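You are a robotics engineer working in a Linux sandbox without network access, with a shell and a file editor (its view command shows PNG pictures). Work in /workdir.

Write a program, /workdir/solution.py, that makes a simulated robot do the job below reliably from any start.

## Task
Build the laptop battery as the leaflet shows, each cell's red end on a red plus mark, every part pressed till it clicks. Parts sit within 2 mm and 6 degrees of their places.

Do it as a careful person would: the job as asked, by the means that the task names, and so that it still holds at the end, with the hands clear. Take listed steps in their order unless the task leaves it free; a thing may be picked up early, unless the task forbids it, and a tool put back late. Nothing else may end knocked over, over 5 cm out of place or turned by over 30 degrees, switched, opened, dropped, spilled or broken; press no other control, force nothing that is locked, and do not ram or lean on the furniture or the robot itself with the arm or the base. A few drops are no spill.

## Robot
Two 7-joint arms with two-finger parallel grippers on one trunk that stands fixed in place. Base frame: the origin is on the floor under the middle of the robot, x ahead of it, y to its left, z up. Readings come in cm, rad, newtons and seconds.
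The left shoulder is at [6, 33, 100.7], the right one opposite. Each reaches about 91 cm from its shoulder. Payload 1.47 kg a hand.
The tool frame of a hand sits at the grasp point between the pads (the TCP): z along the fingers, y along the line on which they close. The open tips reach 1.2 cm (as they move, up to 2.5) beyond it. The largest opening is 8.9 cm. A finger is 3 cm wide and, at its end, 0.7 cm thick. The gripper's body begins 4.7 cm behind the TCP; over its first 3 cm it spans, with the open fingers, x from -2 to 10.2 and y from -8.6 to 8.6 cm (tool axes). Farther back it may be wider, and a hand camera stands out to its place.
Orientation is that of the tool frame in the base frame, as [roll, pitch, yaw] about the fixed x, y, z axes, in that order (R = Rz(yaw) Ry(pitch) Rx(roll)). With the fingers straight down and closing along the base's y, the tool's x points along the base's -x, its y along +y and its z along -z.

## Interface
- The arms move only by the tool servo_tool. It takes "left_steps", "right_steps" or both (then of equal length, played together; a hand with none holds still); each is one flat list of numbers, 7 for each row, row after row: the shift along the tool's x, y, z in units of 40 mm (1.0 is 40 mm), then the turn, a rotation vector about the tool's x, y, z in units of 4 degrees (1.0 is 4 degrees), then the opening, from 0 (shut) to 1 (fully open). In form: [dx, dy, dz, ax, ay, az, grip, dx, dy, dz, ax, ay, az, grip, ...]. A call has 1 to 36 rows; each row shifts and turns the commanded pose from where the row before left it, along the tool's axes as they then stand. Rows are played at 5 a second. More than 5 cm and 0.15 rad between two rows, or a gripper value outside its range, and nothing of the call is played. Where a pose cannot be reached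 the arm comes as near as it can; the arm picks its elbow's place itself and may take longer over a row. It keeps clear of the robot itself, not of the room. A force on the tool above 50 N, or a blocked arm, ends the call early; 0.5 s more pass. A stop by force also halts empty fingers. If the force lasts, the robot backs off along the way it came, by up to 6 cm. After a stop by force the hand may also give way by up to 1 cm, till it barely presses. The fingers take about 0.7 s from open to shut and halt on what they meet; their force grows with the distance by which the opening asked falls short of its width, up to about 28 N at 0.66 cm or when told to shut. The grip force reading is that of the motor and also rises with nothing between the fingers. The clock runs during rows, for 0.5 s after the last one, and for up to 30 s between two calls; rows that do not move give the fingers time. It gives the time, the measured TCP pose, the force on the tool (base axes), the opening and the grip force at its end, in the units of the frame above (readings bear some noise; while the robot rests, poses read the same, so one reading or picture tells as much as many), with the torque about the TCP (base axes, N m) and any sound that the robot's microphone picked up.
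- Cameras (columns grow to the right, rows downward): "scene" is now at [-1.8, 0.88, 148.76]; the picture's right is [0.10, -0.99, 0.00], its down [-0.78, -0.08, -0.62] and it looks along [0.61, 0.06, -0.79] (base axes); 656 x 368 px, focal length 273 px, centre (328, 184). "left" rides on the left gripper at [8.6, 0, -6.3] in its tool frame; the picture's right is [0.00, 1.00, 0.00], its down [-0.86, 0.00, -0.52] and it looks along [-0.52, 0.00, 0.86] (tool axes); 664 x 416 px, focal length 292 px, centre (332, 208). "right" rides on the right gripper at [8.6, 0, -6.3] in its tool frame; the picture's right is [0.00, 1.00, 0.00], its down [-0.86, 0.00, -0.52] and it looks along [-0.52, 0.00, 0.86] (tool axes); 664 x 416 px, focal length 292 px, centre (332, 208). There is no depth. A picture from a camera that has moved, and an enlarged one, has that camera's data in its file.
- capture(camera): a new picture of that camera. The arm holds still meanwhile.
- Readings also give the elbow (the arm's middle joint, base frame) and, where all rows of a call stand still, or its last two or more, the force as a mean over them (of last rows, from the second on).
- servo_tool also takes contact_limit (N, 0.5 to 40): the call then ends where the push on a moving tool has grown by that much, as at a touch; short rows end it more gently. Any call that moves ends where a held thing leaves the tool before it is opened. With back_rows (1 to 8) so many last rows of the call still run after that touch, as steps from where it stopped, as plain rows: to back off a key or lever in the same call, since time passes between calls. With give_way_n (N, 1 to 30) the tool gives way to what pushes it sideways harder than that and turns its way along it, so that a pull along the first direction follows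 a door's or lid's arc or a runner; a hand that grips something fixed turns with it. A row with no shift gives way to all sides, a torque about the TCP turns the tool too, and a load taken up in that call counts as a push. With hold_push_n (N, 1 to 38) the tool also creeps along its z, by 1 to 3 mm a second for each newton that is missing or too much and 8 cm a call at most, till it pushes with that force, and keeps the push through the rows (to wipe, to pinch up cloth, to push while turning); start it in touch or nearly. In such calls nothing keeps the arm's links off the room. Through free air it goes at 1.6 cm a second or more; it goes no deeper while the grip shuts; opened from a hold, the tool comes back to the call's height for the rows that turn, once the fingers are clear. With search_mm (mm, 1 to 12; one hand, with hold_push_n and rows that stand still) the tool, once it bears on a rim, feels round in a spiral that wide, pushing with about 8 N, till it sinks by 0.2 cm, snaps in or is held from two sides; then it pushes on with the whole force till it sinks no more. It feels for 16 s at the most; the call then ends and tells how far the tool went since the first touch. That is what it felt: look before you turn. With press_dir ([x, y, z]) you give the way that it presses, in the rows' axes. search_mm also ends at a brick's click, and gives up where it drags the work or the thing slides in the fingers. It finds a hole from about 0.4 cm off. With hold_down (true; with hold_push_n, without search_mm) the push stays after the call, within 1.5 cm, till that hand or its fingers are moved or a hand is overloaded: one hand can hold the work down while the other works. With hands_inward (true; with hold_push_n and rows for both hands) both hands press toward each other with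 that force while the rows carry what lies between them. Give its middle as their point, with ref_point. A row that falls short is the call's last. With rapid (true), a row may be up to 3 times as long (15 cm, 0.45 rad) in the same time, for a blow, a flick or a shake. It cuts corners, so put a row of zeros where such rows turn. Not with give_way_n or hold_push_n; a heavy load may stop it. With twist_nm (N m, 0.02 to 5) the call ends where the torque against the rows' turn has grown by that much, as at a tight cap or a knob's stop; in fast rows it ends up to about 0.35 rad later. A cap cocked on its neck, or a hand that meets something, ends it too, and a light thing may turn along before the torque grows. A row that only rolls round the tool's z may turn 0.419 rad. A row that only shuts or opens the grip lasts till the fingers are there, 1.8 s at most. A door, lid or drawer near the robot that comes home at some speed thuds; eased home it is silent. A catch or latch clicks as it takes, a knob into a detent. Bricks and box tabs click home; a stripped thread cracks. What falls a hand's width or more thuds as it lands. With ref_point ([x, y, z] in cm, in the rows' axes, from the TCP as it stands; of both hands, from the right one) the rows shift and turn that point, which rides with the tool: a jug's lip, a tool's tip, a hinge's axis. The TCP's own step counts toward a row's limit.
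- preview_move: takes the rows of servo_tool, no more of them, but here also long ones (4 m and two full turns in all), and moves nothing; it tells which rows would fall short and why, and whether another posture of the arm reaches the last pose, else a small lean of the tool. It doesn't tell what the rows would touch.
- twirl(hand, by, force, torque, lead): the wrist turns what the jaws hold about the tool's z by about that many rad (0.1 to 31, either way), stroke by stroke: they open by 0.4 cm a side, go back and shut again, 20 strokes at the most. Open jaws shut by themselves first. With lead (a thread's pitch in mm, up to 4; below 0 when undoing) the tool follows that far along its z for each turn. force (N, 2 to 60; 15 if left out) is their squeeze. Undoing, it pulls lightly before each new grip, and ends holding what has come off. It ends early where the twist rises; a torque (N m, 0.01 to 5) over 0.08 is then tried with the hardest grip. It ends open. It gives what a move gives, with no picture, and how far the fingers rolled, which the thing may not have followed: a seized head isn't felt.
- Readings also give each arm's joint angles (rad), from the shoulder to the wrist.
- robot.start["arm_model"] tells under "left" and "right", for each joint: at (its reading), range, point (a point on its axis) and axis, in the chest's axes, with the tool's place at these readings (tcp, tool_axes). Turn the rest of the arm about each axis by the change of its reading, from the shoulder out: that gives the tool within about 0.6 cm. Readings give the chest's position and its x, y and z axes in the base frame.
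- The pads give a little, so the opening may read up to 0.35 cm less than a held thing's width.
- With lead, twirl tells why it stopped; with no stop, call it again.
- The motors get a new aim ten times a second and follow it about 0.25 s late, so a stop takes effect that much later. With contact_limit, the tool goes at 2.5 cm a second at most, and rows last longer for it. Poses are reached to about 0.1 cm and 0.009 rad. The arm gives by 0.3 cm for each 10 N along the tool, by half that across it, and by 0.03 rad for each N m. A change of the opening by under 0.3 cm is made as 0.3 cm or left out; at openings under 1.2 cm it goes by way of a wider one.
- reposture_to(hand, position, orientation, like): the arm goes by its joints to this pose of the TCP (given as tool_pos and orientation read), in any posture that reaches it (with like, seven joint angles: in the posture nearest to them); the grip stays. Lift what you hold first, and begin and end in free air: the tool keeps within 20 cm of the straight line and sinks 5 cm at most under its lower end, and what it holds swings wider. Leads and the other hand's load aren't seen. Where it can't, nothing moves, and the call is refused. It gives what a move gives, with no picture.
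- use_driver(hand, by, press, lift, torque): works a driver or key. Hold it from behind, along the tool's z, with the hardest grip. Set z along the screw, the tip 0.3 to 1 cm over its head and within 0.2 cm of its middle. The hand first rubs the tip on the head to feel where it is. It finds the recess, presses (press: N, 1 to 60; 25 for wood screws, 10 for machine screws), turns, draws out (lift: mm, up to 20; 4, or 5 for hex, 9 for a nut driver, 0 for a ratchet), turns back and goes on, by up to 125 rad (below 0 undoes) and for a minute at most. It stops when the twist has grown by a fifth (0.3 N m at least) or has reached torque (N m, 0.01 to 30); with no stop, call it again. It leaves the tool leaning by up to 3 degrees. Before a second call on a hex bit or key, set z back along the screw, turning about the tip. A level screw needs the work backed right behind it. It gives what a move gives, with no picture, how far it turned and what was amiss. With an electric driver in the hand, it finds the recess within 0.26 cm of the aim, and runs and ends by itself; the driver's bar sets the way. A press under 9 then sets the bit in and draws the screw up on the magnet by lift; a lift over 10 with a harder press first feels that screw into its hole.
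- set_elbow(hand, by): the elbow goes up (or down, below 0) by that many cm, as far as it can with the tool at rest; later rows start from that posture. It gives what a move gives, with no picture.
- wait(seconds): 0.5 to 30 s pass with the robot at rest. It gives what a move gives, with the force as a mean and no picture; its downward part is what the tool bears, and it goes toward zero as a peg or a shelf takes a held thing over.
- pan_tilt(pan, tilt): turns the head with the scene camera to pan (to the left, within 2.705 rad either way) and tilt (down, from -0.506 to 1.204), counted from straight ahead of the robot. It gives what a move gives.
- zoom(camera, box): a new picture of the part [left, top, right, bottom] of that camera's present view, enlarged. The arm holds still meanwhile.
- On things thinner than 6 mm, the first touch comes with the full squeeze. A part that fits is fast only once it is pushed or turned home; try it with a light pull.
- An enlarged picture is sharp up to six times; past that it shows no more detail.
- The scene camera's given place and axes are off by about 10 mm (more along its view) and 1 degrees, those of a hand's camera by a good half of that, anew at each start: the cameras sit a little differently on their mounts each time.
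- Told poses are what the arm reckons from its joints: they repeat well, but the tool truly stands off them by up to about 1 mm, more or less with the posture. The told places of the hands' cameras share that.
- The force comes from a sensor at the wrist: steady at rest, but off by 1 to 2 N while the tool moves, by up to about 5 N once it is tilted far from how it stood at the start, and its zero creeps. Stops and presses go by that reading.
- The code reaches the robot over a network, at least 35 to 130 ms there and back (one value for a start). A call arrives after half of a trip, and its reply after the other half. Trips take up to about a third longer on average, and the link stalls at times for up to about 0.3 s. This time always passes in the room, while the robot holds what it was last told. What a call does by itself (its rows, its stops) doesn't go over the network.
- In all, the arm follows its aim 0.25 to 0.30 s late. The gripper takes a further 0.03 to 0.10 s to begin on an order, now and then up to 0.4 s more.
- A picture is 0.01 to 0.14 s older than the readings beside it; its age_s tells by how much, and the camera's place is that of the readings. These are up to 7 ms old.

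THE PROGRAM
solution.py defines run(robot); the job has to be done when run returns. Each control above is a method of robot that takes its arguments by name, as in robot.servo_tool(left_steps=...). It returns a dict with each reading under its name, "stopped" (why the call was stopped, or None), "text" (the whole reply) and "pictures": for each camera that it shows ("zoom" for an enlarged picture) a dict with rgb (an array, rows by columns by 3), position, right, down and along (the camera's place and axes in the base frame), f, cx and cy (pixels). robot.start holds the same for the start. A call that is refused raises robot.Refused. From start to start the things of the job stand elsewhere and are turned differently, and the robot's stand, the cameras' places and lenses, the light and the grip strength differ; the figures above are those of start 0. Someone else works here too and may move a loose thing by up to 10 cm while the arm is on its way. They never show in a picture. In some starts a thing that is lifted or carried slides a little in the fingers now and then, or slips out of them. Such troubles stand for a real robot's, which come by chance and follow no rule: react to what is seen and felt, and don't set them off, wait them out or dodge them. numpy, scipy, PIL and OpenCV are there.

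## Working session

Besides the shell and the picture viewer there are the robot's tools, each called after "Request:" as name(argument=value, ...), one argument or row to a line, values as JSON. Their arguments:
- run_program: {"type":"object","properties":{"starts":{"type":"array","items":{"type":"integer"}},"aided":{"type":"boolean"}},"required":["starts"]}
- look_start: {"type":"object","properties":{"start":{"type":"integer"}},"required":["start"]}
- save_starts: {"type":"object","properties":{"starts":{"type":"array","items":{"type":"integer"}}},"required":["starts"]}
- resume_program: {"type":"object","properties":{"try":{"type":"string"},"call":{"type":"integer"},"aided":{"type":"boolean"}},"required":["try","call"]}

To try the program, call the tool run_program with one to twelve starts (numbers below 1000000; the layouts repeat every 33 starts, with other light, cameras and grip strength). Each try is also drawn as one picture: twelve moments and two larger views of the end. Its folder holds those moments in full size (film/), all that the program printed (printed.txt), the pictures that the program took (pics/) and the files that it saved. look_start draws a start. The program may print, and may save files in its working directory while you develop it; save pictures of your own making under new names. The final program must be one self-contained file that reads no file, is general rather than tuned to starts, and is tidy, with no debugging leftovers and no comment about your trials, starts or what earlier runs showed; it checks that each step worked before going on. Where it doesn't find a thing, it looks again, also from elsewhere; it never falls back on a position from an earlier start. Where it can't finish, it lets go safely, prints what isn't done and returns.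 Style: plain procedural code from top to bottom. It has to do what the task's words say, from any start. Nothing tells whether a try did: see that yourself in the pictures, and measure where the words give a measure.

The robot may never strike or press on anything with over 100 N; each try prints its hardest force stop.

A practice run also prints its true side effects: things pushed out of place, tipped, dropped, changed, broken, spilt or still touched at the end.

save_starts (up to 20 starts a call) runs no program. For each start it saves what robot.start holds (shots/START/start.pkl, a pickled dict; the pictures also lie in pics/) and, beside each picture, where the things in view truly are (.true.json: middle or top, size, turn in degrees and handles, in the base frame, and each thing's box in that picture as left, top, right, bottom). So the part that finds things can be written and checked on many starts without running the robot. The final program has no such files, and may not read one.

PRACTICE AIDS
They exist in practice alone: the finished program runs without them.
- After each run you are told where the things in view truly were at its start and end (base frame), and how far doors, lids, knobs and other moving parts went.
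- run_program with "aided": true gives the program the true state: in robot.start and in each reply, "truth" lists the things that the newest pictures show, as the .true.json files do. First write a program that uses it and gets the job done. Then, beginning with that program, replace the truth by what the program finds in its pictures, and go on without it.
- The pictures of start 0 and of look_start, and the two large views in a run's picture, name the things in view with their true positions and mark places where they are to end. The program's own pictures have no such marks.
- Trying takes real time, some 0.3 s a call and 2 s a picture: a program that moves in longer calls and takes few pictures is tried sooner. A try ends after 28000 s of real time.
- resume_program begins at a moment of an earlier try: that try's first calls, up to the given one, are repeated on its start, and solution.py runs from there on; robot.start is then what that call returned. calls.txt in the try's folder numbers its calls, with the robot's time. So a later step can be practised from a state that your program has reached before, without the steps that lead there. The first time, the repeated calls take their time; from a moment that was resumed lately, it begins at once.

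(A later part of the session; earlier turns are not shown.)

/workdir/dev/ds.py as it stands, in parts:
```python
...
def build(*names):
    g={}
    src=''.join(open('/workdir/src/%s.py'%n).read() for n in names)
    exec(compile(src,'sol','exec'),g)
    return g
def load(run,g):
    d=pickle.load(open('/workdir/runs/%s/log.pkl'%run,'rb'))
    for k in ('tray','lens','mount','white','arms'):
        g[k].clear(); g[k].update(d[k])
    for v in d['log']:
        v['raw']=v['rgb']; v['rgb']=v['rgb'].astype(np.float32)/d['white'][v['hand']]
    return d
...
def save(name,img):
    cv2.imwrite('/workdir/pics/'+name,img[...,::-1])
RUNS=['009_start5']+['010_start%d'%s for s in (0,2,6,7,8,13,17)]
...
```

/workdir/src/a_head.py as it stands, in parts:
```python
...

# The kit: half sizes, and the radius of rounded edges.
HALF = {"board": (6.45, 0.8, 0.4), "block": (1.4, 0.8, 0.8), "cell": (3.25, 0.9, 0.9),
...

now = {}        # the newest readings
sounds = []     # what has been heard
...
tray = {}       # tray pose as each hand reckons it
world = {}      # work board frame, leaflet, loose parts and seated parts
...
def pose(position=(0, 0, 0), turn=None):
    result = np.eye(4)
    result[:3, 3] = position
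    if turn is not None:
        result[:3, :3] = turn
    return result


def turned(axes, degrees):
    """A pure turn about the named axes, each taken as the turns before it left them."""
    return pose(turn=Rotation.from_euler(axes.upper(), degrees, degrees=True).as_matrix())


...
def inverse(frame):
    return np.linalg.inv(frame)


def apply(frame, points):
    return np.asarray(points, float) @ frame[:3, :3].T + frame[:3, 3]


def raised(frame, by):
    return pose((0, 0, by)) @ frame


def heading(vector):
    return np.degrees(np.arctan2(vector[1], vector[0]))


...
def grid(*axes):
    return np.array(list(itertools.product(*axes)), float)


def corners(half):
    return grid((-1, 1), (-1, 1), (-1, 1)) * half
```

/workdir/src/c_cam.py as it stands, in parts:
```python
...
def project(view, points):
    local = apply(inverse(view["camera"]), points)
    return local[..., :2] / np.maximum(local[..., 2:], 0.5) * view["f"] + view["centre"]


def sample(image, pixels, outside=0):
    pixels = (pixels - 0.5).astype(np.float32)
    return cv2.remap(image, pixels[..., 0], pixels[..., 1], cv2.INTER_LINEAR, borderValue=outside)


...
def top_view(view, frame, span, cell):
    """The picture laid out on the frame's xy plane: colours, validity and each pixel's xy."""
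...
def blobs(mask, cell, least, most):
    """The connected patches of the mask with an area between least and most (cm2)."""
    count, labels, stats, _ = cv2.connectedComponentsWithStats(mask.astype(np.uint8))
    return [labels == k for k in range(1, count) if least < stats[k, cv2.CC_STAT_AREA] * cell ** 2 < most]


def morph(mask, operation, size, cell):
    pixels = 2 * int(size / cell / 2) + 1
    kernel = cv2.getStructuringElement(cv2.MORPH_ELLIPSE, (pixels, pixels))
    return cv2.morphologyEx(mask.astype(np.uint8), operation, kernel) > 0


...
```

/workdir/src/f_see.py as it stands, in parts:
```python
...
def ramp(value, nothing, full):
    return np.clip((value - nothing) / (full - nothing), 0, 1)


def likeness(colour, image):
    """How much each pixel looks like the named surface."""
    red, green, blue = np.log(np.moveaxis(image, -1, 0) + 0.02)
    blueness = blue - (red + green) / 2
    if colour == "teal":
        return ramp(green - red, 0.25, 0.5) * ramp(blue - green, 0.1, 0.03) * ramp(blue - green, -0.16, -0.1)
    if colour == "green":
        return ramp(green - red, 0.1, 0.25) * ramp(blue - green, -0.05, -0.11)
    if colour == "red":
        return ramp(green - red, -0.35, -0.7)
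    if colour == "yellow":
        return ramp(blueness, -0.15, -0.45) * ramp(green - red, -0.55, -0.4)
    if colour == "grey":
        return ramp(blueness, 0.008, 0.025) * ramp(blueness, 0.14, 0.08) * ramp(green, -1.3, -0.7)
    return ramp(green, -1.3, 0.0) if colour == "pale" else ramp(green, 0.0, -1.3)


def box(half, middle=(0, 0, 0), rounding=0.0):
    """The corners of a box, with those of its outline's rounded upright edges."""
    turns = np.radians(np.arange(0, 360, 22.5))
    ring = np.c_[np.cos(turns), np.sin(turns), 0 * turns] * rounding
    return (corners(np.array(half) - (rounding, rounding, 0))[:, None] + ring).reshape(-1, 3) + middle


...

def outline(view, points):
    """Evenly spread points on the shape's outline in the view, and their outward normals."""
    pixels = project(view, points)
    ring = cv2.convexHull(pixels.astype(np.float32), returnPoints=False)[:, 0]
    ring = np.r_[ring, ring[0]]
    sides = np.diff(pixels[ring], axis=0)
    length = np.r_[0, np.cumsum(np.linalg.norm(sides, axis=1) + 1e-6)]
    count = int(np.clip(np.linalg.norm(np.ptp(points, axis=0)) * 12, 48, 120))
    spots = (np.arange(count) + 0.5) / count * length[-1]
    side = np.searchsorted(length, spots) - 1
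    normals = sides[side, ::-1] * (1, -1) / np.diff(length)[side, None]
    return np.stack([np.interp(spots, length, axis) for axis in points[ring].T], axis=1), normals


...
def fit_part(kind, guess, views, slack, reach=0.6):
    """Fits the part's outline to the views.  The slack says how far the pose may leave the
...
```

```bash
cd /workdir; python3 - <<'EOF'
import re
s=open('src/f_see.py').read()
a=s.index('def box(half'); b=s.index('def outline(')
s=s[:a]+'''def box(half, middle=(0, 0, 0), rounding=0.0, chamfer=0.0):
    """Points that span a box whose upright edges are rounded and whose others are chamfered."""
    turns = np.radians(np.arange(0, 360, 22.5))
    ring = np.c_[np.cos(turns), np.sin(turns), 0 * turns]
    rims = [corners(np.array(half) - (rounding, rounding, drop))[:, None] + ring * (rounding - chamfer + drop)
            for drop in (0.0, chamfer)]
    return np.unique(np.reshape(rims, (-1, 3)), axis=0) + middle


def barrel(start, end, radius):
    return np.array([(x, radius * np.cos(a), radius * np.sin(a))
                     for x in (start, end) for a in np.radians(np.arange(0, 360, 10))])


# The convex surfaces whose outlines are fitted to the pictures.
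SURFACES = {
    "board": [("green", box((6.44, 0.795, 0.065), (0, 0, -0.335))), ("pale", box((0.47, 0.61, 0.19), (5.7, 0, 0)))],
    "block": [("yellow", box((1.39, 0.79, 0.8), rounding=0.12, chamfer=0.04))],
    "cell": [("teal", barrel(-3.23, 2.24, 0.875)), ("red", barrel(2.24, 3.235, 0.893))],
    "lid": [("dark", box((11.27, 3.39, 0.43), (0, 0, -0.04))), ("pale", box((5.03, 0.66, 0), (0, -2.2, 0.6)))],
    "foot": [("grey", box((1.18, 0.775, 0.535), rounding=0.17))],
    "tray": [("dark", box(HALF["tray"], (0, 0, 0.6)))]}

# What tells a part from above: colour, least share of it, x from, x to, y from, y to.
PATTERNS = {
    "lid": [("dark", 0.45, -10.5, 9.5, -1.0, 3.0), ("pale", 0.45, -4.7, 4.7, -2.7, -1.7)],
    "board": [("green", 0.4, -6.2, -2.3, -0.6, 0.6), ("green", 0.3, 2.3, 5.0, -0.6, 0.6),
              ("pale", 0.55, 5.3, 6.1, -0.4, 0.4)],
    "cell": [("teal", 0.55, -3.1, 2.0, -0.7, 0.7), ("red", 0.45, 2.3, 3.2, -0.7, 0.7)],
    "block": [("yellow", 0.45, -1.4, 1.4, -0.8, 0.8)],
    "foot": [("grey", 0.5, -1.15, 1.15, -0.75, 0.75)]}


'''+s[b:]
open('src/f_see.py','w').write(s)
EOF
cat > src/g_map.py <<'EOF'
# ---------------------------------------------------------------- what lies on the bench

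def bench_view(view, level, cell):
    return top_view(view, raised(world["bench"], level), BENCH, cell)


def note_leaflet(view):
    """Notes, for each strip of the bench, where the leaflet's foot stands behind the work board."""
    image, valid, xy = bench_view(view, TABLE_LEVEL, MAP_CELL)
    paper = (image[..., 2] < 1.02 * image[..., :2].mean(axis=2)) & (image[..., 1] > 0.45)
    paper = morph(paper & valid & (xy[..., 1] > WORK_BOARD[3] + 0.6), cv2.MORPH_OPEN, 0.5, MAP_CELL)
    for sheet in blobs(paper, MAP_CELL, 12, np.inf):
        foot = minimum_filter1d(np.where(sheet, xy[..., 1], np.inf).min(axis=0), 15)
        world["leaflet"] = np.minimum(world["leaflet"], foot)


def height_map(without=None, loose=True):
    """The height of whatever stands on the bench, in the tray's frame."""
    xs, ys = (np.arange(low + MAP_CELL / 2, high, MAP_CELL) for low, high in (BENCH[:2], BENCH[2:]))
    heights = np.clip((ys[:, None] - world["leaflet"]) * LEAFLET_SLOPE, 0, LEAFLET_HEIGHT) + TABLE_LEVEL
    solids = [grid(area[:2], area[2:4], area[4:]) for area in FITTINGS]
    for part in world["seated"] + [part for part in world["loose"] if loose and part is not without]:
        frame = inverse(world["bench"]) @ part["pose"]
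        solids.append(apply(frame, corners(HALF[part["kind"]])))
        if part["kind"] == "lid":
            solids.append(apply(frame, corners(RIDGE_HALF) + RIDGE_MIDDLE))
    for solid in solids:
        cells = np.round((solid[:, :2] - (xs[0], ys[0])) / MAP_CELL).astype(np.int32)
        inside = cv2.fillConvexPoly(np.zeros(heights.shape, np.uint8), cv2.convexHull(cells), 1) > 0
        heights[inside] = np.maximum(heights[inside], solid[:, 2].max())
    return heights


def headroom(heights, points):
    """How high each point (base frame) stands over the height map."""
    local = apply(inverse(world["bench"]), points)
    cells = ((local[..., :2] - (BENCH[0], BENCH[2])) / MAP_CELL).astype(int)
    cells = np.clip(cells, 0, np.array(heights.shape[::-1]) - 1)
    return local[..., 2] - heights[cells[..., 1], cells[..., 0]]


def match_pattern(kind, shares, valid, cell):
    """For each pixel, how well the part's pattern lies there, and at what heading."""
    size = int(np.hypot(*HALF[kind][:2]) / cell) + 5
    offsets = np.stack(np.meshgrid(*[np.arange(-size, size + 1) * cell] * 2), axis=-1) @ (1, 1j)

    def mean_over(image, local, area, margin=0.0):
        inside = (ramp(np.minimum(local.real - area[0], area[1] - local.real) + margin, -cell / 2, cell / 2)
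                  * ramp(np.minimum(local.imag - area[2], area[3] - local.imag) + margin, -cell / 2, cell / 2))
        return cv2.filter2D(image, -1, (inside / inside.sum()).astype(np.float32), borderType=cv2.BORDER_CONSTANT)

    headings = np.arange(0, 360 if len(PATTERNS[kind]) > 1 else 180, 10)
    scores = []
    for degrees in headings:
        local = offsets * np.exp(-1j * np.radians(degrees))
        gains = [mean_over(shares[colour], local, area) - least for colour, least, *area in PATTERNS[kind]]
        if kind == "foot":
            gains[0] -= 1.5 * ramp(mean_over(shares["grey"], local, PATTERNS[kind][0][2:], 0.9), 0.55, 1)
        scores.append(np.where(np.min(gains, axis=0) > 0, np.mean(gains, axis=0), 0))
    return np.max(scores, axis=0) * valid, headings[np.argmax(scores, axis=0)]


def hides(view, part, point, margin):
    """Whether the part, grown by the margin, covers the point in this view."""
    shape = project(view, apply(part["pose"], corners(np.array(HALF[part["kind"]]) + (margin, margin, 0))))
    return cv2.pointPolygonTest(cv2.convexHull(shape.astype(np.float32)), project(view, point).tolist(), False) > 0


def in_sight(view, part):
    half = np.array(HALF[part["kind"]]) + 0.3
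    points = grid(np.linspace(-1, 1, 9), np.linspace(-1, 1, 3), (0,)) * half
    return sample(view["free"], project(view, apply(part["pose"], points))[None]).mean()


def find_parts(view):
    """The loose parts that show in a view from above."""
    cell, level = 0.25, 1.0
    image, valid, xy = bench_view(view, level, cell)
    spots = apply(world["bench"], np.dstack([xy, np.full(valid.shape, level)]))
    ground = spots[..., 2] - headroom(height_map(loose=False), spots)
    valid &= ground < world["bench"][2, 3] + 3.5
    valid &= xy[..., 1] < np.interp(xy[..., 0], np.linspace(*BENCH[:2], len(world["leaflet"])), world["leaflet"]) + 1
    plain = valid & (np.ptp(image, axis=2) < 0.04 * image[..., 1]) & (image[..., 1] > 0.6)
    if plain.sum() > 500:
        cast = np.median(image[plain] / image[plain].mean(axis=1, keepdims=True), axis=0)
        image = image / cast
    shares = {colour: (likeness(colour, image) * valid).astype(np.float32)
              for pattern in PATTERNS.values() for colour, *_ in pattern}
    eye, found = view["camera"][:3, 3], []
    for kind in PATTERNS:
        scores, headings = match_pattern(kind, shares, valid, cell)
        peaks = np.argwhere((scores > 0) & (scores == cv2.dilate(scores, np.ones((5, 5), np.uint8))))
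        for spot in sorted(map(tuple, peaks), key=lambda spot: -scores[spot]):
            if any(hides(view, other, spots[spot], 0.3) for other in found + world["seated"]
                   if other["kind"] == kind or kind == "foot" and other["kind"] != "lid"):
                continue
            middle = eye + (spots[spot] - eye) * (ground[spot] + HALF[kind][2] - eye[2]) / (spots[spot][2] - eye[2])
            guess = pose(middle, world["bench"][:3, :3]) @ turned("z", headings[spot])
            fitted, share = fit_part(kind, guess, [view], (1, 1, 0.05, 0.5, 0.5, 20))
            found.append({"kind": kind, "pose": fitted if share > 0.4 else guess, "share": share, "score": scores[spot]})
    return [part for part in found if in_sight(view, part) > 0.85]


def note_parts(view):
    """Brings the list of loose parts up to date for the stretch of bench that the view shows."""
    note_leaflet(view)
    found = find_parts(view)
    kept = [old for old in world["loose"] if in_sight(view, old) < 1 and not any(
        new["kind"] == old["kind"] and hides(view, new, old["pose"][:3, 3], 0.4) for new in found)]
    world["loose"] = kept + found
EOF
python3 - <<'EOF'
s=open('/workdir/src/a_head.py').read()
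a=s.index('# The kit:'); b=s.index('now = {}')
s=s[:a]+'''# The kit, as half sizes.
HALF = {"board": (6.45, 0.8, 0.4), "block": (1.4, 0.8, 0.8), "cell": (3.25, 0.9, 0.9),
        "lid": (11.3, 3.4, 0.65), "foot": (1.2, 0.8, 0.55), "tray": (11.3, 3.4, 0.6)}
RIDGE_HALF, RIDGE_MIDDLE = (5.5, 1.0, 0.45), (0, 0, 1.1)
TRAY_FLOOR = 0.3
PLUS_MARKS = np.array([(x + 2.37, y, TRAY_FLOOR) for y in (2.1, -2.1) for x in (-6.9, 0.0, 6.9)])

# The work board and what is fixed on it, in the tray's frame: x from, x to, y from, y to, top.
WORK_BOARD = (-35.0, 35.0, -18.5, 14.5, 0.0)
RISER = (-7.0, 3.0, -9.95, -9.05, 0.7)
STUDS = [(x - 0.3, x + 0.3, -7.0, 7.0, 0.4) for x in (-22.0, -17.5, 17.5, 22.0)]
TRAY_WALLS = [(-12.0, 12.0, *sorted((3.1 * side, 4.1 * side)), 1.2) for side in (-1, 1)]
TRAY_PLATES = [(x - 0.25, x + 0.25, y - 0.6, y + 0.6, 1.6) for x in (-10.4, -3.45, 3.45, 10.4) for y in (-2.1, 2.1)]
FITTINGS = [WORK_BOARD, RISER, *STUDS, (-12.0, 12.0, -3.4, 3.4, 1.0), *TRAY_WALLS, *TRAY_PLATES]
TABLE_LEVEL = -0.8
LEAFLET_SLOPE, LEAFLET_HEIGHT = 1.8, 25.0
BENCH, MAP_CELL = (-48.0, 48.0, -22.0, 38.0), 0.1

'''+s[b:]
open('/workdir/src/a_head.py','w').write(s)
EOF
cat > /tmp/det1.py <<'EOF'
import sys,time; sys.path.insert(0,'/workdir/dev')
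from ds import *
g=build('a_head','b_arm','c_cam','f_see','g_map'); globals().update({k:v for k,v in g.items() if not k.startswith('__')})
ims=[]
for r in RUNS:
    d=load(r,g)
    world.update(bench=tray['left'],leaflet=np.full(960,99.),loose=[],seated=[])
    t0=time.time()
    vs=[v for v in d['log'] if v['tag']=='survey']
    for v in vs: note_parts(v)
    print(r,'%.1fs'%(time.time()-t0),len(world['loose']))
    T=[t for t in d['truth'] if t['name'].split()[-1] in PATTERNS and 'work' not in t['name']]
    s=''
    for p in world['loose']:
        t=min(T,key=lambda t:np.linalg.norm(t['centre']-p['pose'][:3,3]))
        e=np.linalg.norm((t['centre']-p['pose'][:3,3])[:2])
        s+=' %s%s(%.2f %d sc%.2f sh%.2f)'%('!!' if e>.5 or p['kind'] not in t['name'] else '',p['kind'],e,(heading(p['pose'][:3,0])-t['yaw']+90)%180-90,p['score'],p['share'])
    print(s)
    H=height_map()
    ims.append(cv2.resize(cv2.applyColorMap(np.clip((H[::-1]+1)*60,0,255).astype(np.uint8),cv2.COLORMAP_TURBO),None,fx=.45,fy=.45))
ims.append(ims[0]*0)
save('m.png',np.vstack([np.hstack(ims[i:i+3]) for i in (0,3,6)]))
# studs
d=load(RUNS[1],g); v=[v for v in d['log'] if v['tag']=='survey'][1]
for v in [v for v in d['log'] if v['tag']=='survey']:
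    im,valid,xy=top_view(v,raised(tray[v['hand']],.25),(-30,30,-12,12),.05)
    print([tuple(np.round(xy[b].mean(0),1)) for b in blobs((im[...,1]<.75*cv2.medianBlur((im[...,1]*100).astype(np.uint8),41)/100)&valid&(abs(xy[...,0])>14),.05,.05,.6)])
EOF
python3 /tmp/det1.py | sed 's/np.float64//g'
```

```text
009_start5 8.6s 35
 !!lid(7.59 81 sc0.18 sh0.05) cell(0.08 1 sc0.44 sh0.59) !!cell(0.57 1 sc0.41 sh0.37) foot(0.16 1 sc0.21 sh0.39) !!lid(7.17 0 sc0.40 sh0.27) board(0.06 0 sc0.53 sh0.44) cell(0.04 -1 sc0.43 sh0.56) cell(0.17 0 sc0.37 sh0.45) block(0.13 1 sc0.50 sh0.80) foot(0.05 0 sc0.47 sh0.93) !!foot(8.66 -89 sc0.25 sh0.37) !!foot(11.18 40 sc0.20 sh0.19) !!foot(9.97 -89 sc0.19 sh0.18) !!foot(7.91 -39 sc0.19 sh0.16) !!foot(9.18 -39 sc0.13 sh0.30) lid(0.08 0 sc0.44 sh0.70) !!lid(7.65 0 sc0.34 sh0.28) cell(0.06 0 sc0.47 sh0.63) cell(0.14 1 sc0.44 sh0.55) !!foot(10.35 0 sc0.35 sh0.51) !!foot(10.34 0 sc0.34 sh0.42) !!foot(7.48 0 sc0.29 sh0.44) !!foot(11.70 0 sc0.28 sh0.38) !!foot(6.69 0 sc0.27 sh0.45) !!foot(10.35 -9 sc0.26 sh0.25) !!foot(11.82 -19 sc0.25 sh0.22) !!foot(12.63 70 sc0.22 sh0.33) !!foot(12.24 -79 sc0.21 sh0.28) !!foot(14.19 -59 sc0.21 sh0.28) !!foot(10.83 0 sc0.20 sh0.42) !!foot(9.99 -89 sc0.19 sh0.39) !!foot(10.38 0 sc0.14 sh0.48) !!foot(3.40 -7 sc0.13 sh0.43) !!foot(6.21 70 sc0.09 sh0.23) !!foot(11.25 22 sc0.03 sh0.28)
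010_start0 11.7s 34
 !!lid(7.57 44 sc0.21 sh0.22) !!lid(9.15 -20 sc0.15 sh0.23) cell(0.04 0 sc0.47 sh0.57) !!lid(9.29 8 sc0.28 sh0.06) !!lid(7.34 18 sc0.28 sh0.05) !!lid(11.71 72 sc0.19 sh0.23) !!lid(7.70 8 sc0.16 sh0.21) !!lid(6.86 -47 sc0.14 sh0.02) !!lid(21.11 44 sc0.06 sh0.00) cell(0.05 0 sc0.44 sh0.55) cell(0.06 0 sc0.44 sh0.70) block(0.06 -3 sc0.54 sh0.78) foot(0.20 -1 sc0.44 sh0.52) !!lid(7.19 0 sc0.43 sh0.26) board(0.15 0 sc0.54 sh0.50) cell(0.10 0 sc0.45 sh0.72) cell(0.06 0 sc0.42 sh0.73) !!foot(9.63 60 sc0.10 sh0.23) lid(0.07 0 sc0.47 sh0.91) !!lid(7.38 0 sc0.40 sh0.27) !!lid(6.45 10 sc0.26 sh0.23) !!lid(14.31 30 sc0.26 sh0.04) !!lid(29.87 -29 sc0.16 sh0.03) cell(0.04 0 sc0.42 sh0.79) foot(0.05 0 sc0.47 sh0.59) !!foot(8.73 30 sc0.31 sh0.23) !!foot(10.29 -19 sc0.28 sh0.33) !!foot(11.92 80 sc0.24 sh0.33) !!foot(9.90 -89 sc0.23 sh0.37) !!foot(10.01 60 sc0.20 sh0.22) !!foot(9.89 -49 sc0.18 sh0.23) !!foot(8.11 -29 sc0.16 sh0.23) !!foot(11.26 1 sc0.15 sh0.43) !!foot(10.13 -1 sc0.07 sh0.47)
010_start2 12.6s 34
 !!lid(13.54 40 sc0.19 sh0.03) cell(0.05 0 sc0.43 sh0.45) cell(0.16 0 sc0.37 sh0.51) !!lid(7.02 0 sc0.41 sh0.26) board(0.27 0 sc0.53 sh0.49) !!cell(1.02 0 sc0.42 sh0.68) block(0.14 0 sc0.54 sh0.81) !!foot(8.11 0 sc0.18 sh0.18) lid(0.12 0 sc0.41 sh0.86) !!lid(7.72 0 sc0.33 sh0.28) cell(0.13 -1 sc0.45 sh0.77) cell(0.17 0 sc0.43 sh0.78) !!cell(0.81 0 sc0.38 sh0.56) foot(0.12 0 sc0.47 sh0.95) !!foot(5.04 71 sc0.44 sh0.47) !!foot(8.23 72 sc0.37 sh0.41) !!foot(6.58 0 sc0.36 sh0.47) !!foot(10.25 50 sc0.34 sh0.35) !!foot(9.65 89 sc0.33 sh0.40) !!foot(8.18 72 sc0.31 sh0.45) !!foot(7.51 1 sc0.31 sh0.42) !!foot(8.72 80 sc0.28 sh0.26) !!foot(3.23 2 sc0.27 sh0.48) !!foot(5.18 -27 sc0.26 sh0.38) !!foot(10.13 -87 sc0.26 sh0.41) !!foot(6.51 -89 sc0.25 sh0.25) !!foot(1.26 0 sc0.21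 sh0.26) !!foot(9.01 -7 sc0.21 sh0.32) !!foot(8.35 -9 sc0.21 sh0.29) !!foot(11.41 -8 sc0.18 sh0.26) !!foot(7.14 62 sc0.15 sh0.17) !!foot(11.12 -18 sc0.13 sh0.26) !!foot(7.81 0 sc0.06 sh0.43) !!foot(10.64 0 sc0.02 sh0.45)
010_start6 9.0s 36
 !!lid(12.32 84 sc0.22 sh0.24) !!lid(10.32 45 sc0.22 sh0.22) !!lid(20.20 74 sc0.05 sh0.00) !!lid(10.62 -66 sc0.27 sh0.04) !!lid(12.13 -6 sc0.20 sh0.24) !!lid(9.56 83 sc0.18 sh0.22) !!lid(19.48 23 sc0.06 sh0.00) !!lid(22.25 -6 sc0.06 sh0.00) cell(0.10 0 sc0.44 sh0.78) cell(0.11 0 sc0.42 sh0.80) board(0.14 0 sc0.52 sh0.47) cell(0.14 0 sc0.46 sh0.69) cell(0.13 0 sc0.39 sh0.57) !!cell(0.64 0 sc0.38 sh0.41) block(0.14 1 sc0.54 sh0.78) !!foot(6.97 -55 sc0.18 sh0.22) lid(0.02 0 sc0.49 sh0.78) !!lid(7.43 0 sc0.40 sh0.27) !!lid(4.45 -20 sc0.27 sh0.21) !!lid(10.43 -37 sc0.26 sh0.04) !!lid(6.88 -7 sc0.20 sh0.22) !!lid(22.58 82 sc0.16 sh0.03) !!lid(11.12 -70 sc0.13 sh0.04) !!lid(16.93 -37 sc0.11 sh0.02) cell(0.11 0 sc0.40 sh0.71) foot(0.04 -2 sc0.47 sh0.69) foot(0.05 -2 sc0.46 sh0.73) !!foot(8.99 -65 sc0.22 sh0.16) !!foot(6.77 -75 sc0.20 sh0.28) !!foot(9.99 -25 sc0.19 sh0.23) !!foot(8.54 59 sc0.11 sh0.28) !!foot(10.19 -30 sc0.03 sh0.19) !!foot(10.16 0 sc0.03 sh0.42) !!foot(8.28 0 sc0.02 sh0.23) !!foot(3.98 0 sc0.02 sh0.22) !!foot(7.52 9 sc0.02 sh0.39)
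010_start7 10.0s 36
 !!lid(9.81 -27 sc0.22 sh0.24) !!lid(8.59 77 sc0.21 sh0.22) !!lid(14.97 17 sc0.04 sh0.00) !!lid(13.11 85 sc0.27 sh0.23) !!lid(7.06 -64 sc0.27 sh0.03) !!lid(9.82 -41 sc0.21 sh0.23) !!lid(9.58 48 sc0.18 sh0.22) !!lid(5.89 -11 sc0.18 sh0.02) !!lid(4.88 58 sc0.12 sh0.00) !!lid(15.29 -11 sc0.06 sh0.13) !!lid(19.15 -61 sc0.06 sh0.00) cell(0.06 0 sc0.47 sh0.63) cell(0.01 0 sc0.41 sh0.76) cell(0.13 1 sc0.40 sh0.65) block(0.05 0 sc0.52 sh0.89) board(0.07 0 sc0.52 sh0.48) cell(0.15 0 sc0.41 sh0.73) !!foot(0.59 -7 sc0.49 sh0.56) lid(0.16 0 sc0.47 sh0.83) !!lid(7.56 0 sc0.41 sh0.27) !!lid(3.58 -80 sc0.23 sh0.04) !!lid(8.24 -70 sc0.18 sh0.03) !!lid(16.84 80 sc0.16 sh0.03) !!lid(9.71 69 sc0.08 sh0.09) cell(0.17 0 sc0.48 sh0.67) cell(0.13 0 sc0.44 sh0.65) foot(0.23 0 sc0.41 sh0.75) !!foot(10.46 -79 sc0.26 sh0.39) !!foot(9.16 -9 sc0.25 sh0.35) !!foot(7.92 -40 sc0.24 sh0.31) !!foot(10.06 10 sc0.22 sh0.24) !!foot(8.71 29 sc0.22 sh0.34) !!foot(8.76 40 sc0.20 sh0.23) !!foot(8.78 -49 sc0.15 sh0.19) !!foot(5.60 -40 sc0.10 sh0.50) !!foot(9.67 -26 sc0.04 sh0.33)
010_start8 10.7s 29
 cell(0.18 0 sc0.41 sh0.73) !!lid(6.91 25 sc0.23 sh0.04) cell(0.09 0 sc0.40 sh0.63) cell(0.05 0 sc0.40 sh0.62) foot(0.12 0 sc0.47 sh0.70) !!lid(7.07 0 sc0.42 sh0.26) board(0.09 0 sc0.52 sh0.48) cell(0.12 0 sc0.43 sh0.55) block(0.39 -6 sc0.55 sh0.54) !!foot(9.28 -89 sc0.17 sh0.37) lid(0.13 0 sc0.48 sh0.75) !!lid(9.98 9 sc0.37 sh0.27) !!lid(5.70 -19 sc0.28 sh0.06) !!lid(5.95 19 sc0.21 sh0.06) !!lid(1.82 -89 sc0.20 sh0.07) !!lid(22.86 -39 sc0.14 sh0.00) cell(0.15 0 sc0.46 sh0.62) cell(0.16 0 sc0.42 sh0.56) !!foot(9.90 23 sc0.39 sh0.41) !!foot(9.90 -49 sc0.35 sh0.21) foot(0.23 1 sc0.32 sh0.54) !!foot(12.21 19 sc0.25 sh0.50) !!foot(10.58 -30 sc0.23 sh0.22) !!foot(10.31 -80 sc0.23 sh0.38) !!foot(7.94 10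 sc0.22 sh0.40) !!foot(9.24 0 sc0.22 sh0.25) !!foot(7.75 50 sc0.21 sh0.24) !!foot(11.38 -60 sc0.20 sh0.14) !!foot(10.52 12 sc0.19 sh0.49)
010_start13 10.9s 30
 cell(0.45 0 sc0.40 sh0.40) foot(0.08 0 sc0.45 sh0.75) cell(0.04 -1 sc0.45 sh0.50) cell(0.12 1 sc0.44 sh0.58) board(0.04 0 sc0.52 sh0.42) cell(0.09 0 sc0.44 sh0.70) !!block(0.71 -24 sc0.55 sh0.48) lid(0.23 0 sc0.47 sh0.78) !!lid(7.45 0 sc0.39 sh0.26) !!lid(9.13 -9 sc0.33 sh0.22) !!lid(10.00 -58 sc0.23 sh0.04) !!lid(2.95 -30 sc0.23 sh0.02) !!lid(7.49 89 sc0.22 sh0.03) !!lid(28.39 63 sc0.16 sh0.02) !!lid(27.22 -16 sc0.11 sh0.00) cell(0.20 0 sc0.45 sh0.62) cell(0.14 0 sc0.43 sh0.59) foot(0.19 0 sc0.39 sh0.57) !!foot(9.26 -60 sc0.31 sh0.37) !!foot(5.64 19 sc0.30 sh0.36) !!foot(7.24 -60 sc0.29 sh0.33) !!foot(9.14 49 sc0.25 sh0.20) !!foot(8.15 0 sc0.25 sh0.34) !!foot(10.25 -29 sc0.23 sh0.20) !!foot(9.91 80 sc0.20 sh0.17) !!foot(5.19 -50 sc0.18 sh0.38) !!foot(8.21 60 sc0.18 sh0.16) !!foot(8.64 39 sc0.18 sh0.37) !!foot(12.09 80 sc0.14 sh0.30) !!foot(5.11 -61 sc0.13 sh0.50)
010_start17 11.8s 48
 !!lid(4.37 -81 sc0.24 sh0.19) !!lid(9.27 26 sc0.14 sh0.18) !!lid(10.22 76 sc0.14 sh0.01) !!lid(14.13 70 sc0.06 sh0.19) cell(0.09 0 sc0.44 sh0.75) !!lid(4.86 29 sc0.25 sh0.04) !!lid(9.50 -79 sc0.20 sh0.23) !!lid(3.95 -16 sc0.16 sh0.03) !!lid(19.12 -79 sc0.08 sh0.00) !!lid(7.35 13 sc0.07 sh0.00) !!lid(18.34 33 sc0.06 sh0.00) !!lid(19.73 -79 sc0.05 sh0.00) cell(0.06 0 sc0.48 sh0.66) cell(0.08 0 sc0.45 sh0.68) block(0.11 0 sc0.54 sh0.94) board(0.09 0 sc0.53 sh0.45) cell(0.14 0 sc0.40 sh0.66) !!foot(0.66 88 sc0.47 sh0.23) !!foot(8.46 79 sc0.26 sh0.37) !!foot(9.21 -30 sc0.24 sh0.36) !!foot(9.70 59 sc0.19 sh0.24) !!foot(11.23 -30 sc0.19 sh0.24) lid(0.04 0 sc0.42 sh0.81) !!lid(7.75 0 sc0.34 sh0.29) !!lid(9.08 -10 sc0.29 sh0.25) cell(0.02 0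 sc0.45 sh0.63) cell(0.05 0 sc0.45 sh0.67) foot(0.18 0 sc0.42 sh0.48) !!foot(9.11 -79 sc0.42 sh0.48) !!foot(10.26 59 sc0.36 sh0.35) !!foot(10.15 0 sc0.33 sh0.39) !!foot(11.44 0 sc0.31 sh0.23) !!foot(10.28 49 sc0.31 sh0.35) !!foot(6.74 0 sc0.31 sh0.48) !!foot(7.50 0 sc0.29 sh0.42) !!foot(7.28 -40 sc0.25 sh0.19) !!foot(10.05 -89 sc0.24 sh0.44) !!foot(8.17 -79 sc0.23 sh0.45) !!foot(3.46 -7 sc0.22 sh0.41) !!foot(12.28 29 sc0.22 sh0.34) !!foot(11.69 -20 sc0.22 sh0.34) !!foot(10.83 1 sc0.20 sh0.43) !!foot(8.45 89 sc0.20 sh0.32) !!foot(7.52 19 sc0.19 sh0.34) !!foot(6.36 0 sc0.17 sh0.31) !!foot(8.44 -20 sc0.14 sh0.31) !!foot(13.52 59 sc0.10 sh0.34) !!foot(7.59 0 sc0.07 sh0.47)
[((22.9), (-7.1)), ((18.1), (-7.0)), ((18.1), (-5.1)), ((22.9), (-5.2)), ((22.9), (-1.6)), ((18.1), (-1.4)), ((18.1), (0.4)), ((22.9), (0.3)), ((18.1), (3.9)), ((22.9), (3.9)), ((18.1), (5.8)), ((22.9), (5.8)), ((23.9), (7.1))]
[((18.1), (-6.9)), ((22.9), (-6.9)), ((18.1), (-5.0)), ((22.9), (-5.0)), ((22.9), (-1.5)), ((22.9), (0.4)), ((18.1), (0.5)), ((18.1), (4.0)), ((22.9), (4.0)), ((22.9), (6.0)), ((18.1), (5.9)), ((21.9), (8.1))]
[((-18.1), (-7.1)), ((-22.9), (-7.0)), ((-22.9), (-5.1)), ((-18.1), (-5.1)), ((-22.9), (-1.6)), ((-18.1), (-1.6)), ((-18.1), (0.3)), ((-22.9), (3.9)), ((-18.1), (3.9)), ((-22.9), (5.8)), ((-18.1), (5.8))]
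[((-22.9), (-7.2)), ((-18.1), (-7.0)), ((-22.9), (-5.1)), ((-18.1), (-5.1)), ((-22.9), (-1.5)), ((-18.1), (-1.5)), ((-22.9), (0.4)), ((-18.1), (0.4)), ((-22.9), (4.0)), ((-18.1), (4.0)), ((-22.9), (5.9)), ((-18.1), (5.9))]
```

View /workdir/pics/m.png

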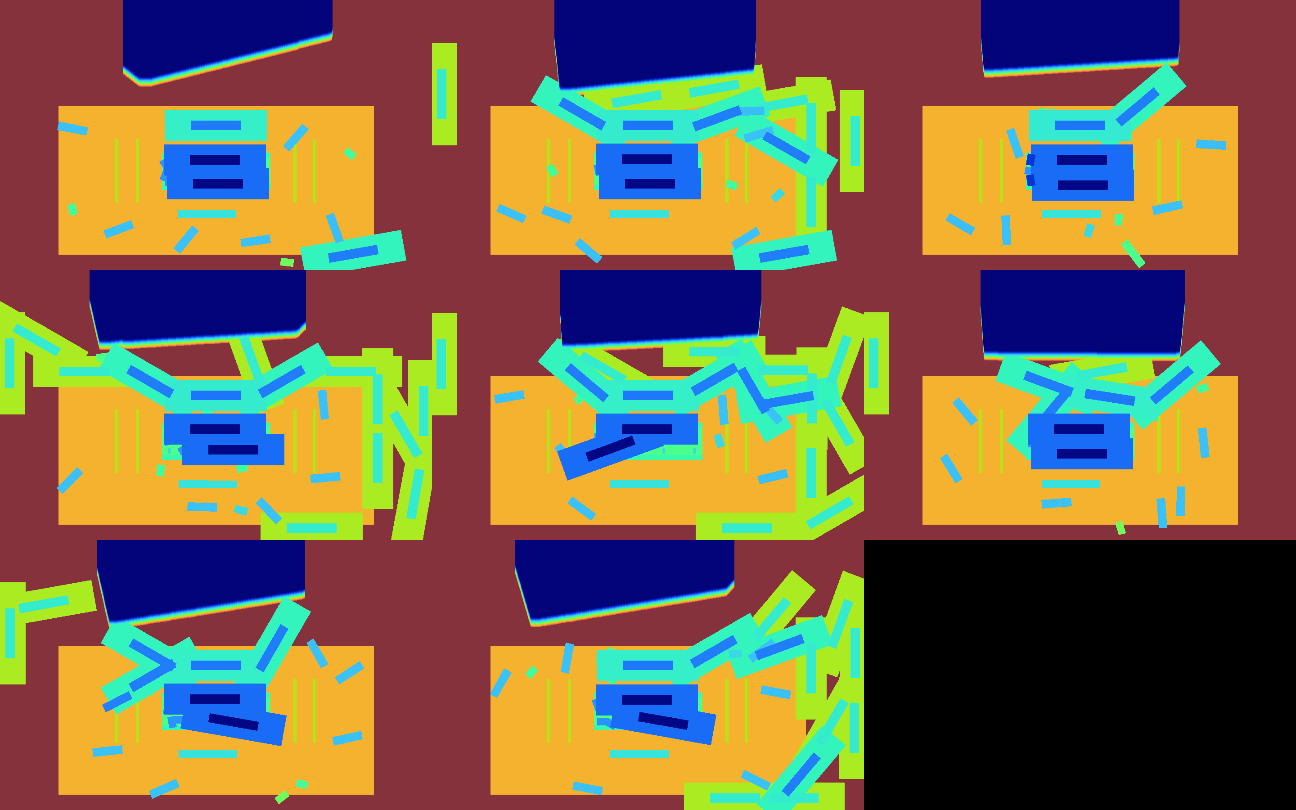

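```bash
cd /workdir; python3 - <<'EOF'
s=open('src/a_head.py').read()
s=s.replace("STUDS = [(x - 0.3, x + 0.3, -7.0, 7.0, 0.4) for x in (-22.0, -17.5, 17.5, 22.0)]",
"STUDS = [(x - 0.3, x + 0.3, y - 0.2, y + 0.2, 0.4)\n         for x in (-22.9, -18.1, 18.1, 22.9) for y in (-7.0, -5.1, -1.5, 0.4, 4.0, 5.9)]")
open('src/a_head.py','w').write(s)
s=open('src/f_see.py').read()
s=s.replace('''[("dark", 0.45, -10.5, 9.5, -1.0, 3.0), ("pale", 0.45, -4.7, 4.7, -2.7, -1.7)],''',
'''[("dark", 0.5, -10.5, 9.5, -1.0, 3.0), ("pale", 0.45, -4.7, 4.7, -2.7, -1.7),
            ("dark", 0.5, -10.5, -5.8, -2.8, -1.5), ("dark", 0.5, 5.8, 10.5, -2.8, -1.5)],''')
s=s.replace('''    return ramp(green, -1.3, 0.0) if colour == "pale" else ramp(green, 0.0, -1.3)''',
'''    if colour == "dark":
        return ramp(green, 0.0, -1.3) * ramp(blueness, 0.3, 0.14)
    return ramp(green, -1.3, 0.0)''')
open('src/f_see.py','w').write(s)
s=open('src/g_map.py').read()
a=s.index('def find_parts'); b=s.index('def note_parts')
s=s[:a]+'''def find_parts(view):
    """The loose parts that show in a view from above."""
    cell, level = 0.25, 1.0
    image, valid, xy = bench_view(view, level, cell)
    valid &= xy[..., 1] < np.interp(xy[..., 0], np.linspace(*BENCH[:2], len(world["leaflet"])), world["leaflet"]) + 1
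    left, top, width, height = cv2.boundingRect(valid.astype(np.uint8))
    image, valid, xy = (array[top:top + height, left:left + width] for array in (image, valid, xy))
    spots = apply(world["bench"], np.dstack([xy, np.full(valid.shape, level)]))
    ground = spots[..., 2] - headroom(cv2.dilate(height_map(loose=False), np.ones((9, 9))), spots)
    plain = valid & (np.ptp(image, axis=2) < 0.04 * image[..., 1]) & (image[..., 1] > 0.6)
    if plain.sum() > 500:
        image = image / np.median(image[plain], axis=0)
    shares = {colour: (likeness(colour, image) * valid).astype(np.float32)
              for pattern in PATTERNS.values() for colour, *_ in pattern}
    shares["grey"] *= ramp(image[..., 1], 0.4, 0.5)

    eye, found = view["camera"][:3, 3], []
    closed = any(part["kind"] == "lid" for part in world["seated"])
    for kind in PATTERNS:
        if sum(part["kind"] == kind for part in world["seated"]) == len(SEATS[kind]):
            continue
        scores, headings = match_pattern(kind, shares, valid, cell)
        peaks = np.argwhere((scores > 0) & (scores == cv2.dilate(scores, np.ones((5, 5), np.uint8))))
        for spot in sorted(map(tuple, peaks), key=lambda spot: -scores[spot]):
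            others = [part for part in found + world["seated"] if part["kind"] == kind]
            if kind == "foot" and not closed:
                others = found + [{"kind": "tray", "pose": raised(world["bench"], HALF["tray"][2])}]
            if any(hides(view, other, spots[spot], 0.3 if other["kind"] == kind else 0.7) for other in others):
                continue
            middle = eye + (spots[spot] - eye) * (ground[spot] + HALF[kind][2] - eye[2]) / (spots[spot][2] - eye[2])
            guess = pose(middle, world["bench"][:3, :3]) @ turned("z", headings[spot])
            fitted, share = fit_part(kind, guess, [view], (1, 1, 0.05, 0.5, 0.5, 20))
            if share > 0.4 or kind != "lid":
                found.append({"kind": kind, "pose": fitted if share > 0.4 else guess, "share": share, "score": scores[spot]})
    return [part for part in found if in_sight(view, part) > 0.85]


'''+s[b:]
s=s.replace("    return heights\n\n\ndef headroom","    return heights.astype(np.float32)\n\n\ndef headroom")
open('src/g_map.py','w').write(s)
s=open('src/a_head.py').read()
s=s.replace('''
# The work board and''','''
# The middles of the seated parts in the tray's frame, in the leaflet's order.
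SEATS = {"board": [(-1.4, 0.0, 0.7)], "block": [(10.5, 0.0, 1.1)],
         "cell": [(x, y, 1.2) for y in (2.1, -2.1) for x in (-6.9, 0.0, 6.9)],
         "lid": [(0.0, 0.0, 1.85)], "foot": [(-8.6, 0.0, 3.05), (8.6, 0.0, 3.05)]}

# The work board and''')
open('src/a_head.py','w').write(s)
EOF
sed -i '/^# studs/,$d' /tmp/det1.py; python3 /tmp/det1.py | sed 's/ [a-z]*(0\.[012][0-9] -\?[0-3] sc0\.[345]. sh[0-9.]*)/ ./g'
```

```text
009_start5 8.0s 11
 . !!cell(0.57 1 sc0.41 sh0.37) foot(0.16 1 sc0.18 sh0.39) . . . . . . . .
010_start0 7.6s 11
 . . . . . . . . . . .
010_start2 6.1s 10
 . . . !!cell(0.88 0 sc0.42 sh0.48) . . . . !!cell(0.81 0 sc0.38 sh0.56) .
010_start6 6.2s 11
 . . . . . !!cell(0.64 0 sc0.38 sh0.41) . . . . .
010_start7 7.6s 11
 . . . . . . foot(0.26 -5 sc0.49 sh0.58) . . . .
010_start8 6.4s 11
 . . . . . . block(0.39 -6 sc0.55 sh0.54) . . . .
010_start13 8.6s 11
 cell(0.45 0 sc0.40 sh0.40) . . . . . block(0.13 -24 sc0.55 sh0.51) . . . .
010_start17 7.2s 11
 . . . . . . !!foot(0.51 -27 sc0.45 sh0.73) . . . .
```

View /workdir/pics/m.png

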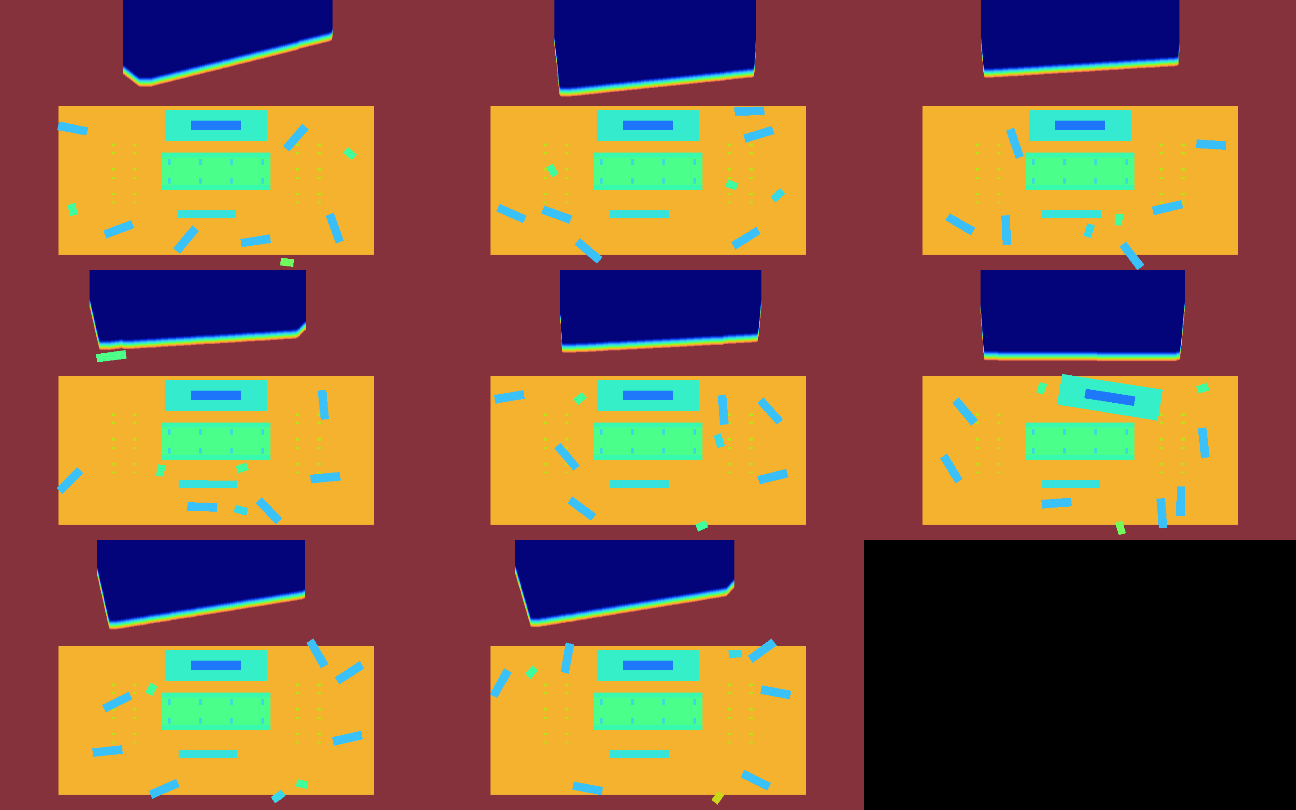

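```bash
cd /workdir; cat > /tmp/det2.py <<'EOF'
import sys,time; sys.path.insert(0,'/workdir/dev')
from ds import *
g=build('a_head','b_arm','c_cam','f_see','g_map'); globals().update({k:v for k,v in g.items() if not k.startswith('__')})
ims=[]
for r in RUNS:
    d=load(r,g)
    world.update(bench=tray['left'],leaflet=np.full(960,99.),loose=[],seated=[])
    for t in d['truth']:
        if 'foot' not in t['name']: continue
        for v in [v for v in d['log'] if v['tag']=='survey']:
            P=pose(t['centre'])@turned('z',t['yaw'])
            if in_sight(v,{'kind':'foot','pose':P})<1: continue
            image,valid,xy=bench_view(v,1,.25)
            plain = valid & (np.ptp(image, axis=2) < 0.04 * image[..., 1]) & (image[..., 1] > 0.6)
            w=np.median(image[plain],axis=0)
            im,_,xy=top_view(v,P,(-3,3,-3,3),.25); im=im/w
            L=np.log(im+.02); b=L[...,2]-L[...,:2].mean(2)
            ins=(abs(xy[...,0])<1.1)&(abs(xy[...,1])<.7); out=(abs(xy).max(2)>2.2)
            print(r[4:],t['centre'],'in bl %.3f L %.2f grey %.2f | out bl %.3f L %.2f grey %.2f'%(np.median(b[ins]),im[ins][:,1].mean(),likeness('grey',im)[ins].mean(),np.median(b[out]),im[out][:,1].mean(),likeness('grey',im)[out].mean()),'noise %.3f'%b[ins].std())
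EOF
python3 /tmp/det2.py | awk 'NR<=44'
```

```text
start5 [58.0, 28.9, 75.3] in bl 0.034 L 0.78 grey 1.00 | out bl 0.000 L 0.93 grey 0.04 noise 0.003
start5 [70.6, -32.7, 75.3] in bl 0.033 L 0.77 grey 1.00 | out bl -0.001 L 1.00 grey 0.00 noise 0.003
start5 [70.6, -32.7, 75.3] in bl 0.021 L 0.56 grey 0.77 | out bl -0.011 L 0.74 grey 0.00 noise 0.003
start0 [61.7, 23.3, 75.3] in bl 0.043 L 0.81 grey 1.00 | out bl -0.000 L 0.95 grey 0.03 noise 0.004
start0 [61.7, 23.3, 75.3] in bl 0.036 L 0.71 grey 1.00 | out bl -0.004 L 0.88 grey 0.02 noise 0.003
start0 [58.7, -16.6, 75.3] in bl 0.038 L 0.78 grey 1.00 | out bl 0.001 L 0.96 grey 0.02 noise 0.005
start0 [58.7, -16.6, 75.3] in bl 0.038 L 0.82 grey 1.00 | out bl 0.002 L 1.03 grey 0.01 noise 0.004
start2 [65.7, 30.4, 75.3] in bl 0.032 L 0.87 grey 1.00 | out bl -0.001 L 0.93 grey 0.02 noise 0.003
start2 [65.7, 30.4, 75.3] in bl 0.016 L 0.74 grey 0.43 | out bl -0.009 L 0.80 grey 0.02 noise 0.006
start2 [50.7, -11.6, 75.3] in bl 0.037 L 0.85 grey 1.00 | out bl 0.003 L 1.04 grey 0.00 noise 0.003
start2 [50.7, -11.6, 75.3] in bl 0.033 L 0.87 grey 1.00 | out bl 0.004 L 0.97 grey 0.00 noise 0.003
start2 [50.7, -11.6, 75.3] in bl 0.033 L 0.69 grey 0.91 | out bl 0.003 L 1.00 grey 0.00 noise 0.007
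start6 [55.1, 9.3, 75.3] in bl 0.029 L 0.75 grey 0.94 | out bl -0.001 L 0.99 grey 0.03 noise 0.005
start6 [55.1, 9.3, 75.3] in bl 0.030 L 0.73 grey 0.94 | out bl 0.001 L 1.06 grey 0.06 noise 0.005
start6 [55.1, 9.3, 75.3] in bl 0.032 L 0.82 grey 0.99 | out bl 0.002 L 0.94 grey 0.05 noise 0.006
start6 [55.1, 9.3, 75.3] in bl 0.034 L 0.89 grey 0.99 | out bl 0.003 L 1.07 grey 0.07 noise 0.005
start6 [55.6, -8.8, 75.3] in bl 0.032 L 0.84 grey 1.00 | out bl 0.003 L 0.80 grey 0.11 noise 0.003
start6 [55.6, -8.8, 75.3] in bl 0.029 L 0.81 grey 0.97 | out bl 0.004 L 0.82 grey 0.09 noise 0.005
start6 [55.6, -8.8, 75.3] in bl 0.038 L 0.75 grey 0.85 | out bl 0.006 L 0.84 grey 0.12 noise 0.007
start7 [76.1, 12.1, 75.3] in bl 0.029 L 0.87 grey 0.95 | out bl -0.004 L 1.00 grey 0.01 noise 0.005
start7 [47.5, -15.1, 75.2] in bl 0.037 L 0.80 grey 0.99 | out bl 0.022 L 0.84 grey 0.09 noise 0.008
start7 [47.5, -15.1, 75.2] in bl 0.036 L 0.74 grey 1.00 | out bl 0.004 L 0.68 grey 0.08 noise 0.008
start8 [73.4, 5.7, 75.3] in bl 0.029 L 0.73 grey 0.94 | out bl 0.002 L 0.94 grey 0.04 noise 0.004
start8 [73.4, 5.7, 75.3] in bl 0.026 L 0.85 grey 0.94 | out bl -0.001 L 0.92 grey 0.04 noise 0.004
start8 [73.1, -30.2, 75.3] in bl 0.034 L 0.54 grey 1.00 | out bl -0.001 L 0.67 grey 0.05 noise 0.003
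start13 [71.5, 21.4, 75.3] in bl 0.032 L 0.71 grey 0.98 | out bl -0.000 L 0.68 grey 0.03 noise 0.005
start13 [71.5, 21.4, 75.3] in bl 0.034 L 0.73 grey 0.97 | out bl 0.000 L 0.71 grey 0.03 noise 0.005
start13 [71.5, 21.4, 75.3] in bl 0.034 L 0.82 grey 0.90 | out bl -0.001 L 0.94 grey 0.04 noise 0.008
start13 [71.5, 21.4, 75.3] in bl 0.028 L 0.85 grey 0.92 | out bl -0.002 L 0.94 grey 0.04 noise 0.005
start13 [50.4, -12.0, 75.3] in bl 0.033 L 0.79 grey 1.00 | out bl 0.002 L 0.87 grey 0.05 noise 0.004
start17 [65.2, 32.7, 75.3] in bl 0.034 L 0.66 grey 0.98 | out bl -0.007 L 0.79 grey 0.00 noise 0.007
start17 [37.4, -8.0, 75.1] in bl 0.042 L 0.81 grey 1.00 | out bl 0.069 L 0.77 grey 0.03 noise 0.009
start17 [37.4, -8.0, 75.1] in bl 0.045 L 0.68 grey 1.00 | out bl 0.005 L 0.56 grey 0.04 noise 0.010
```

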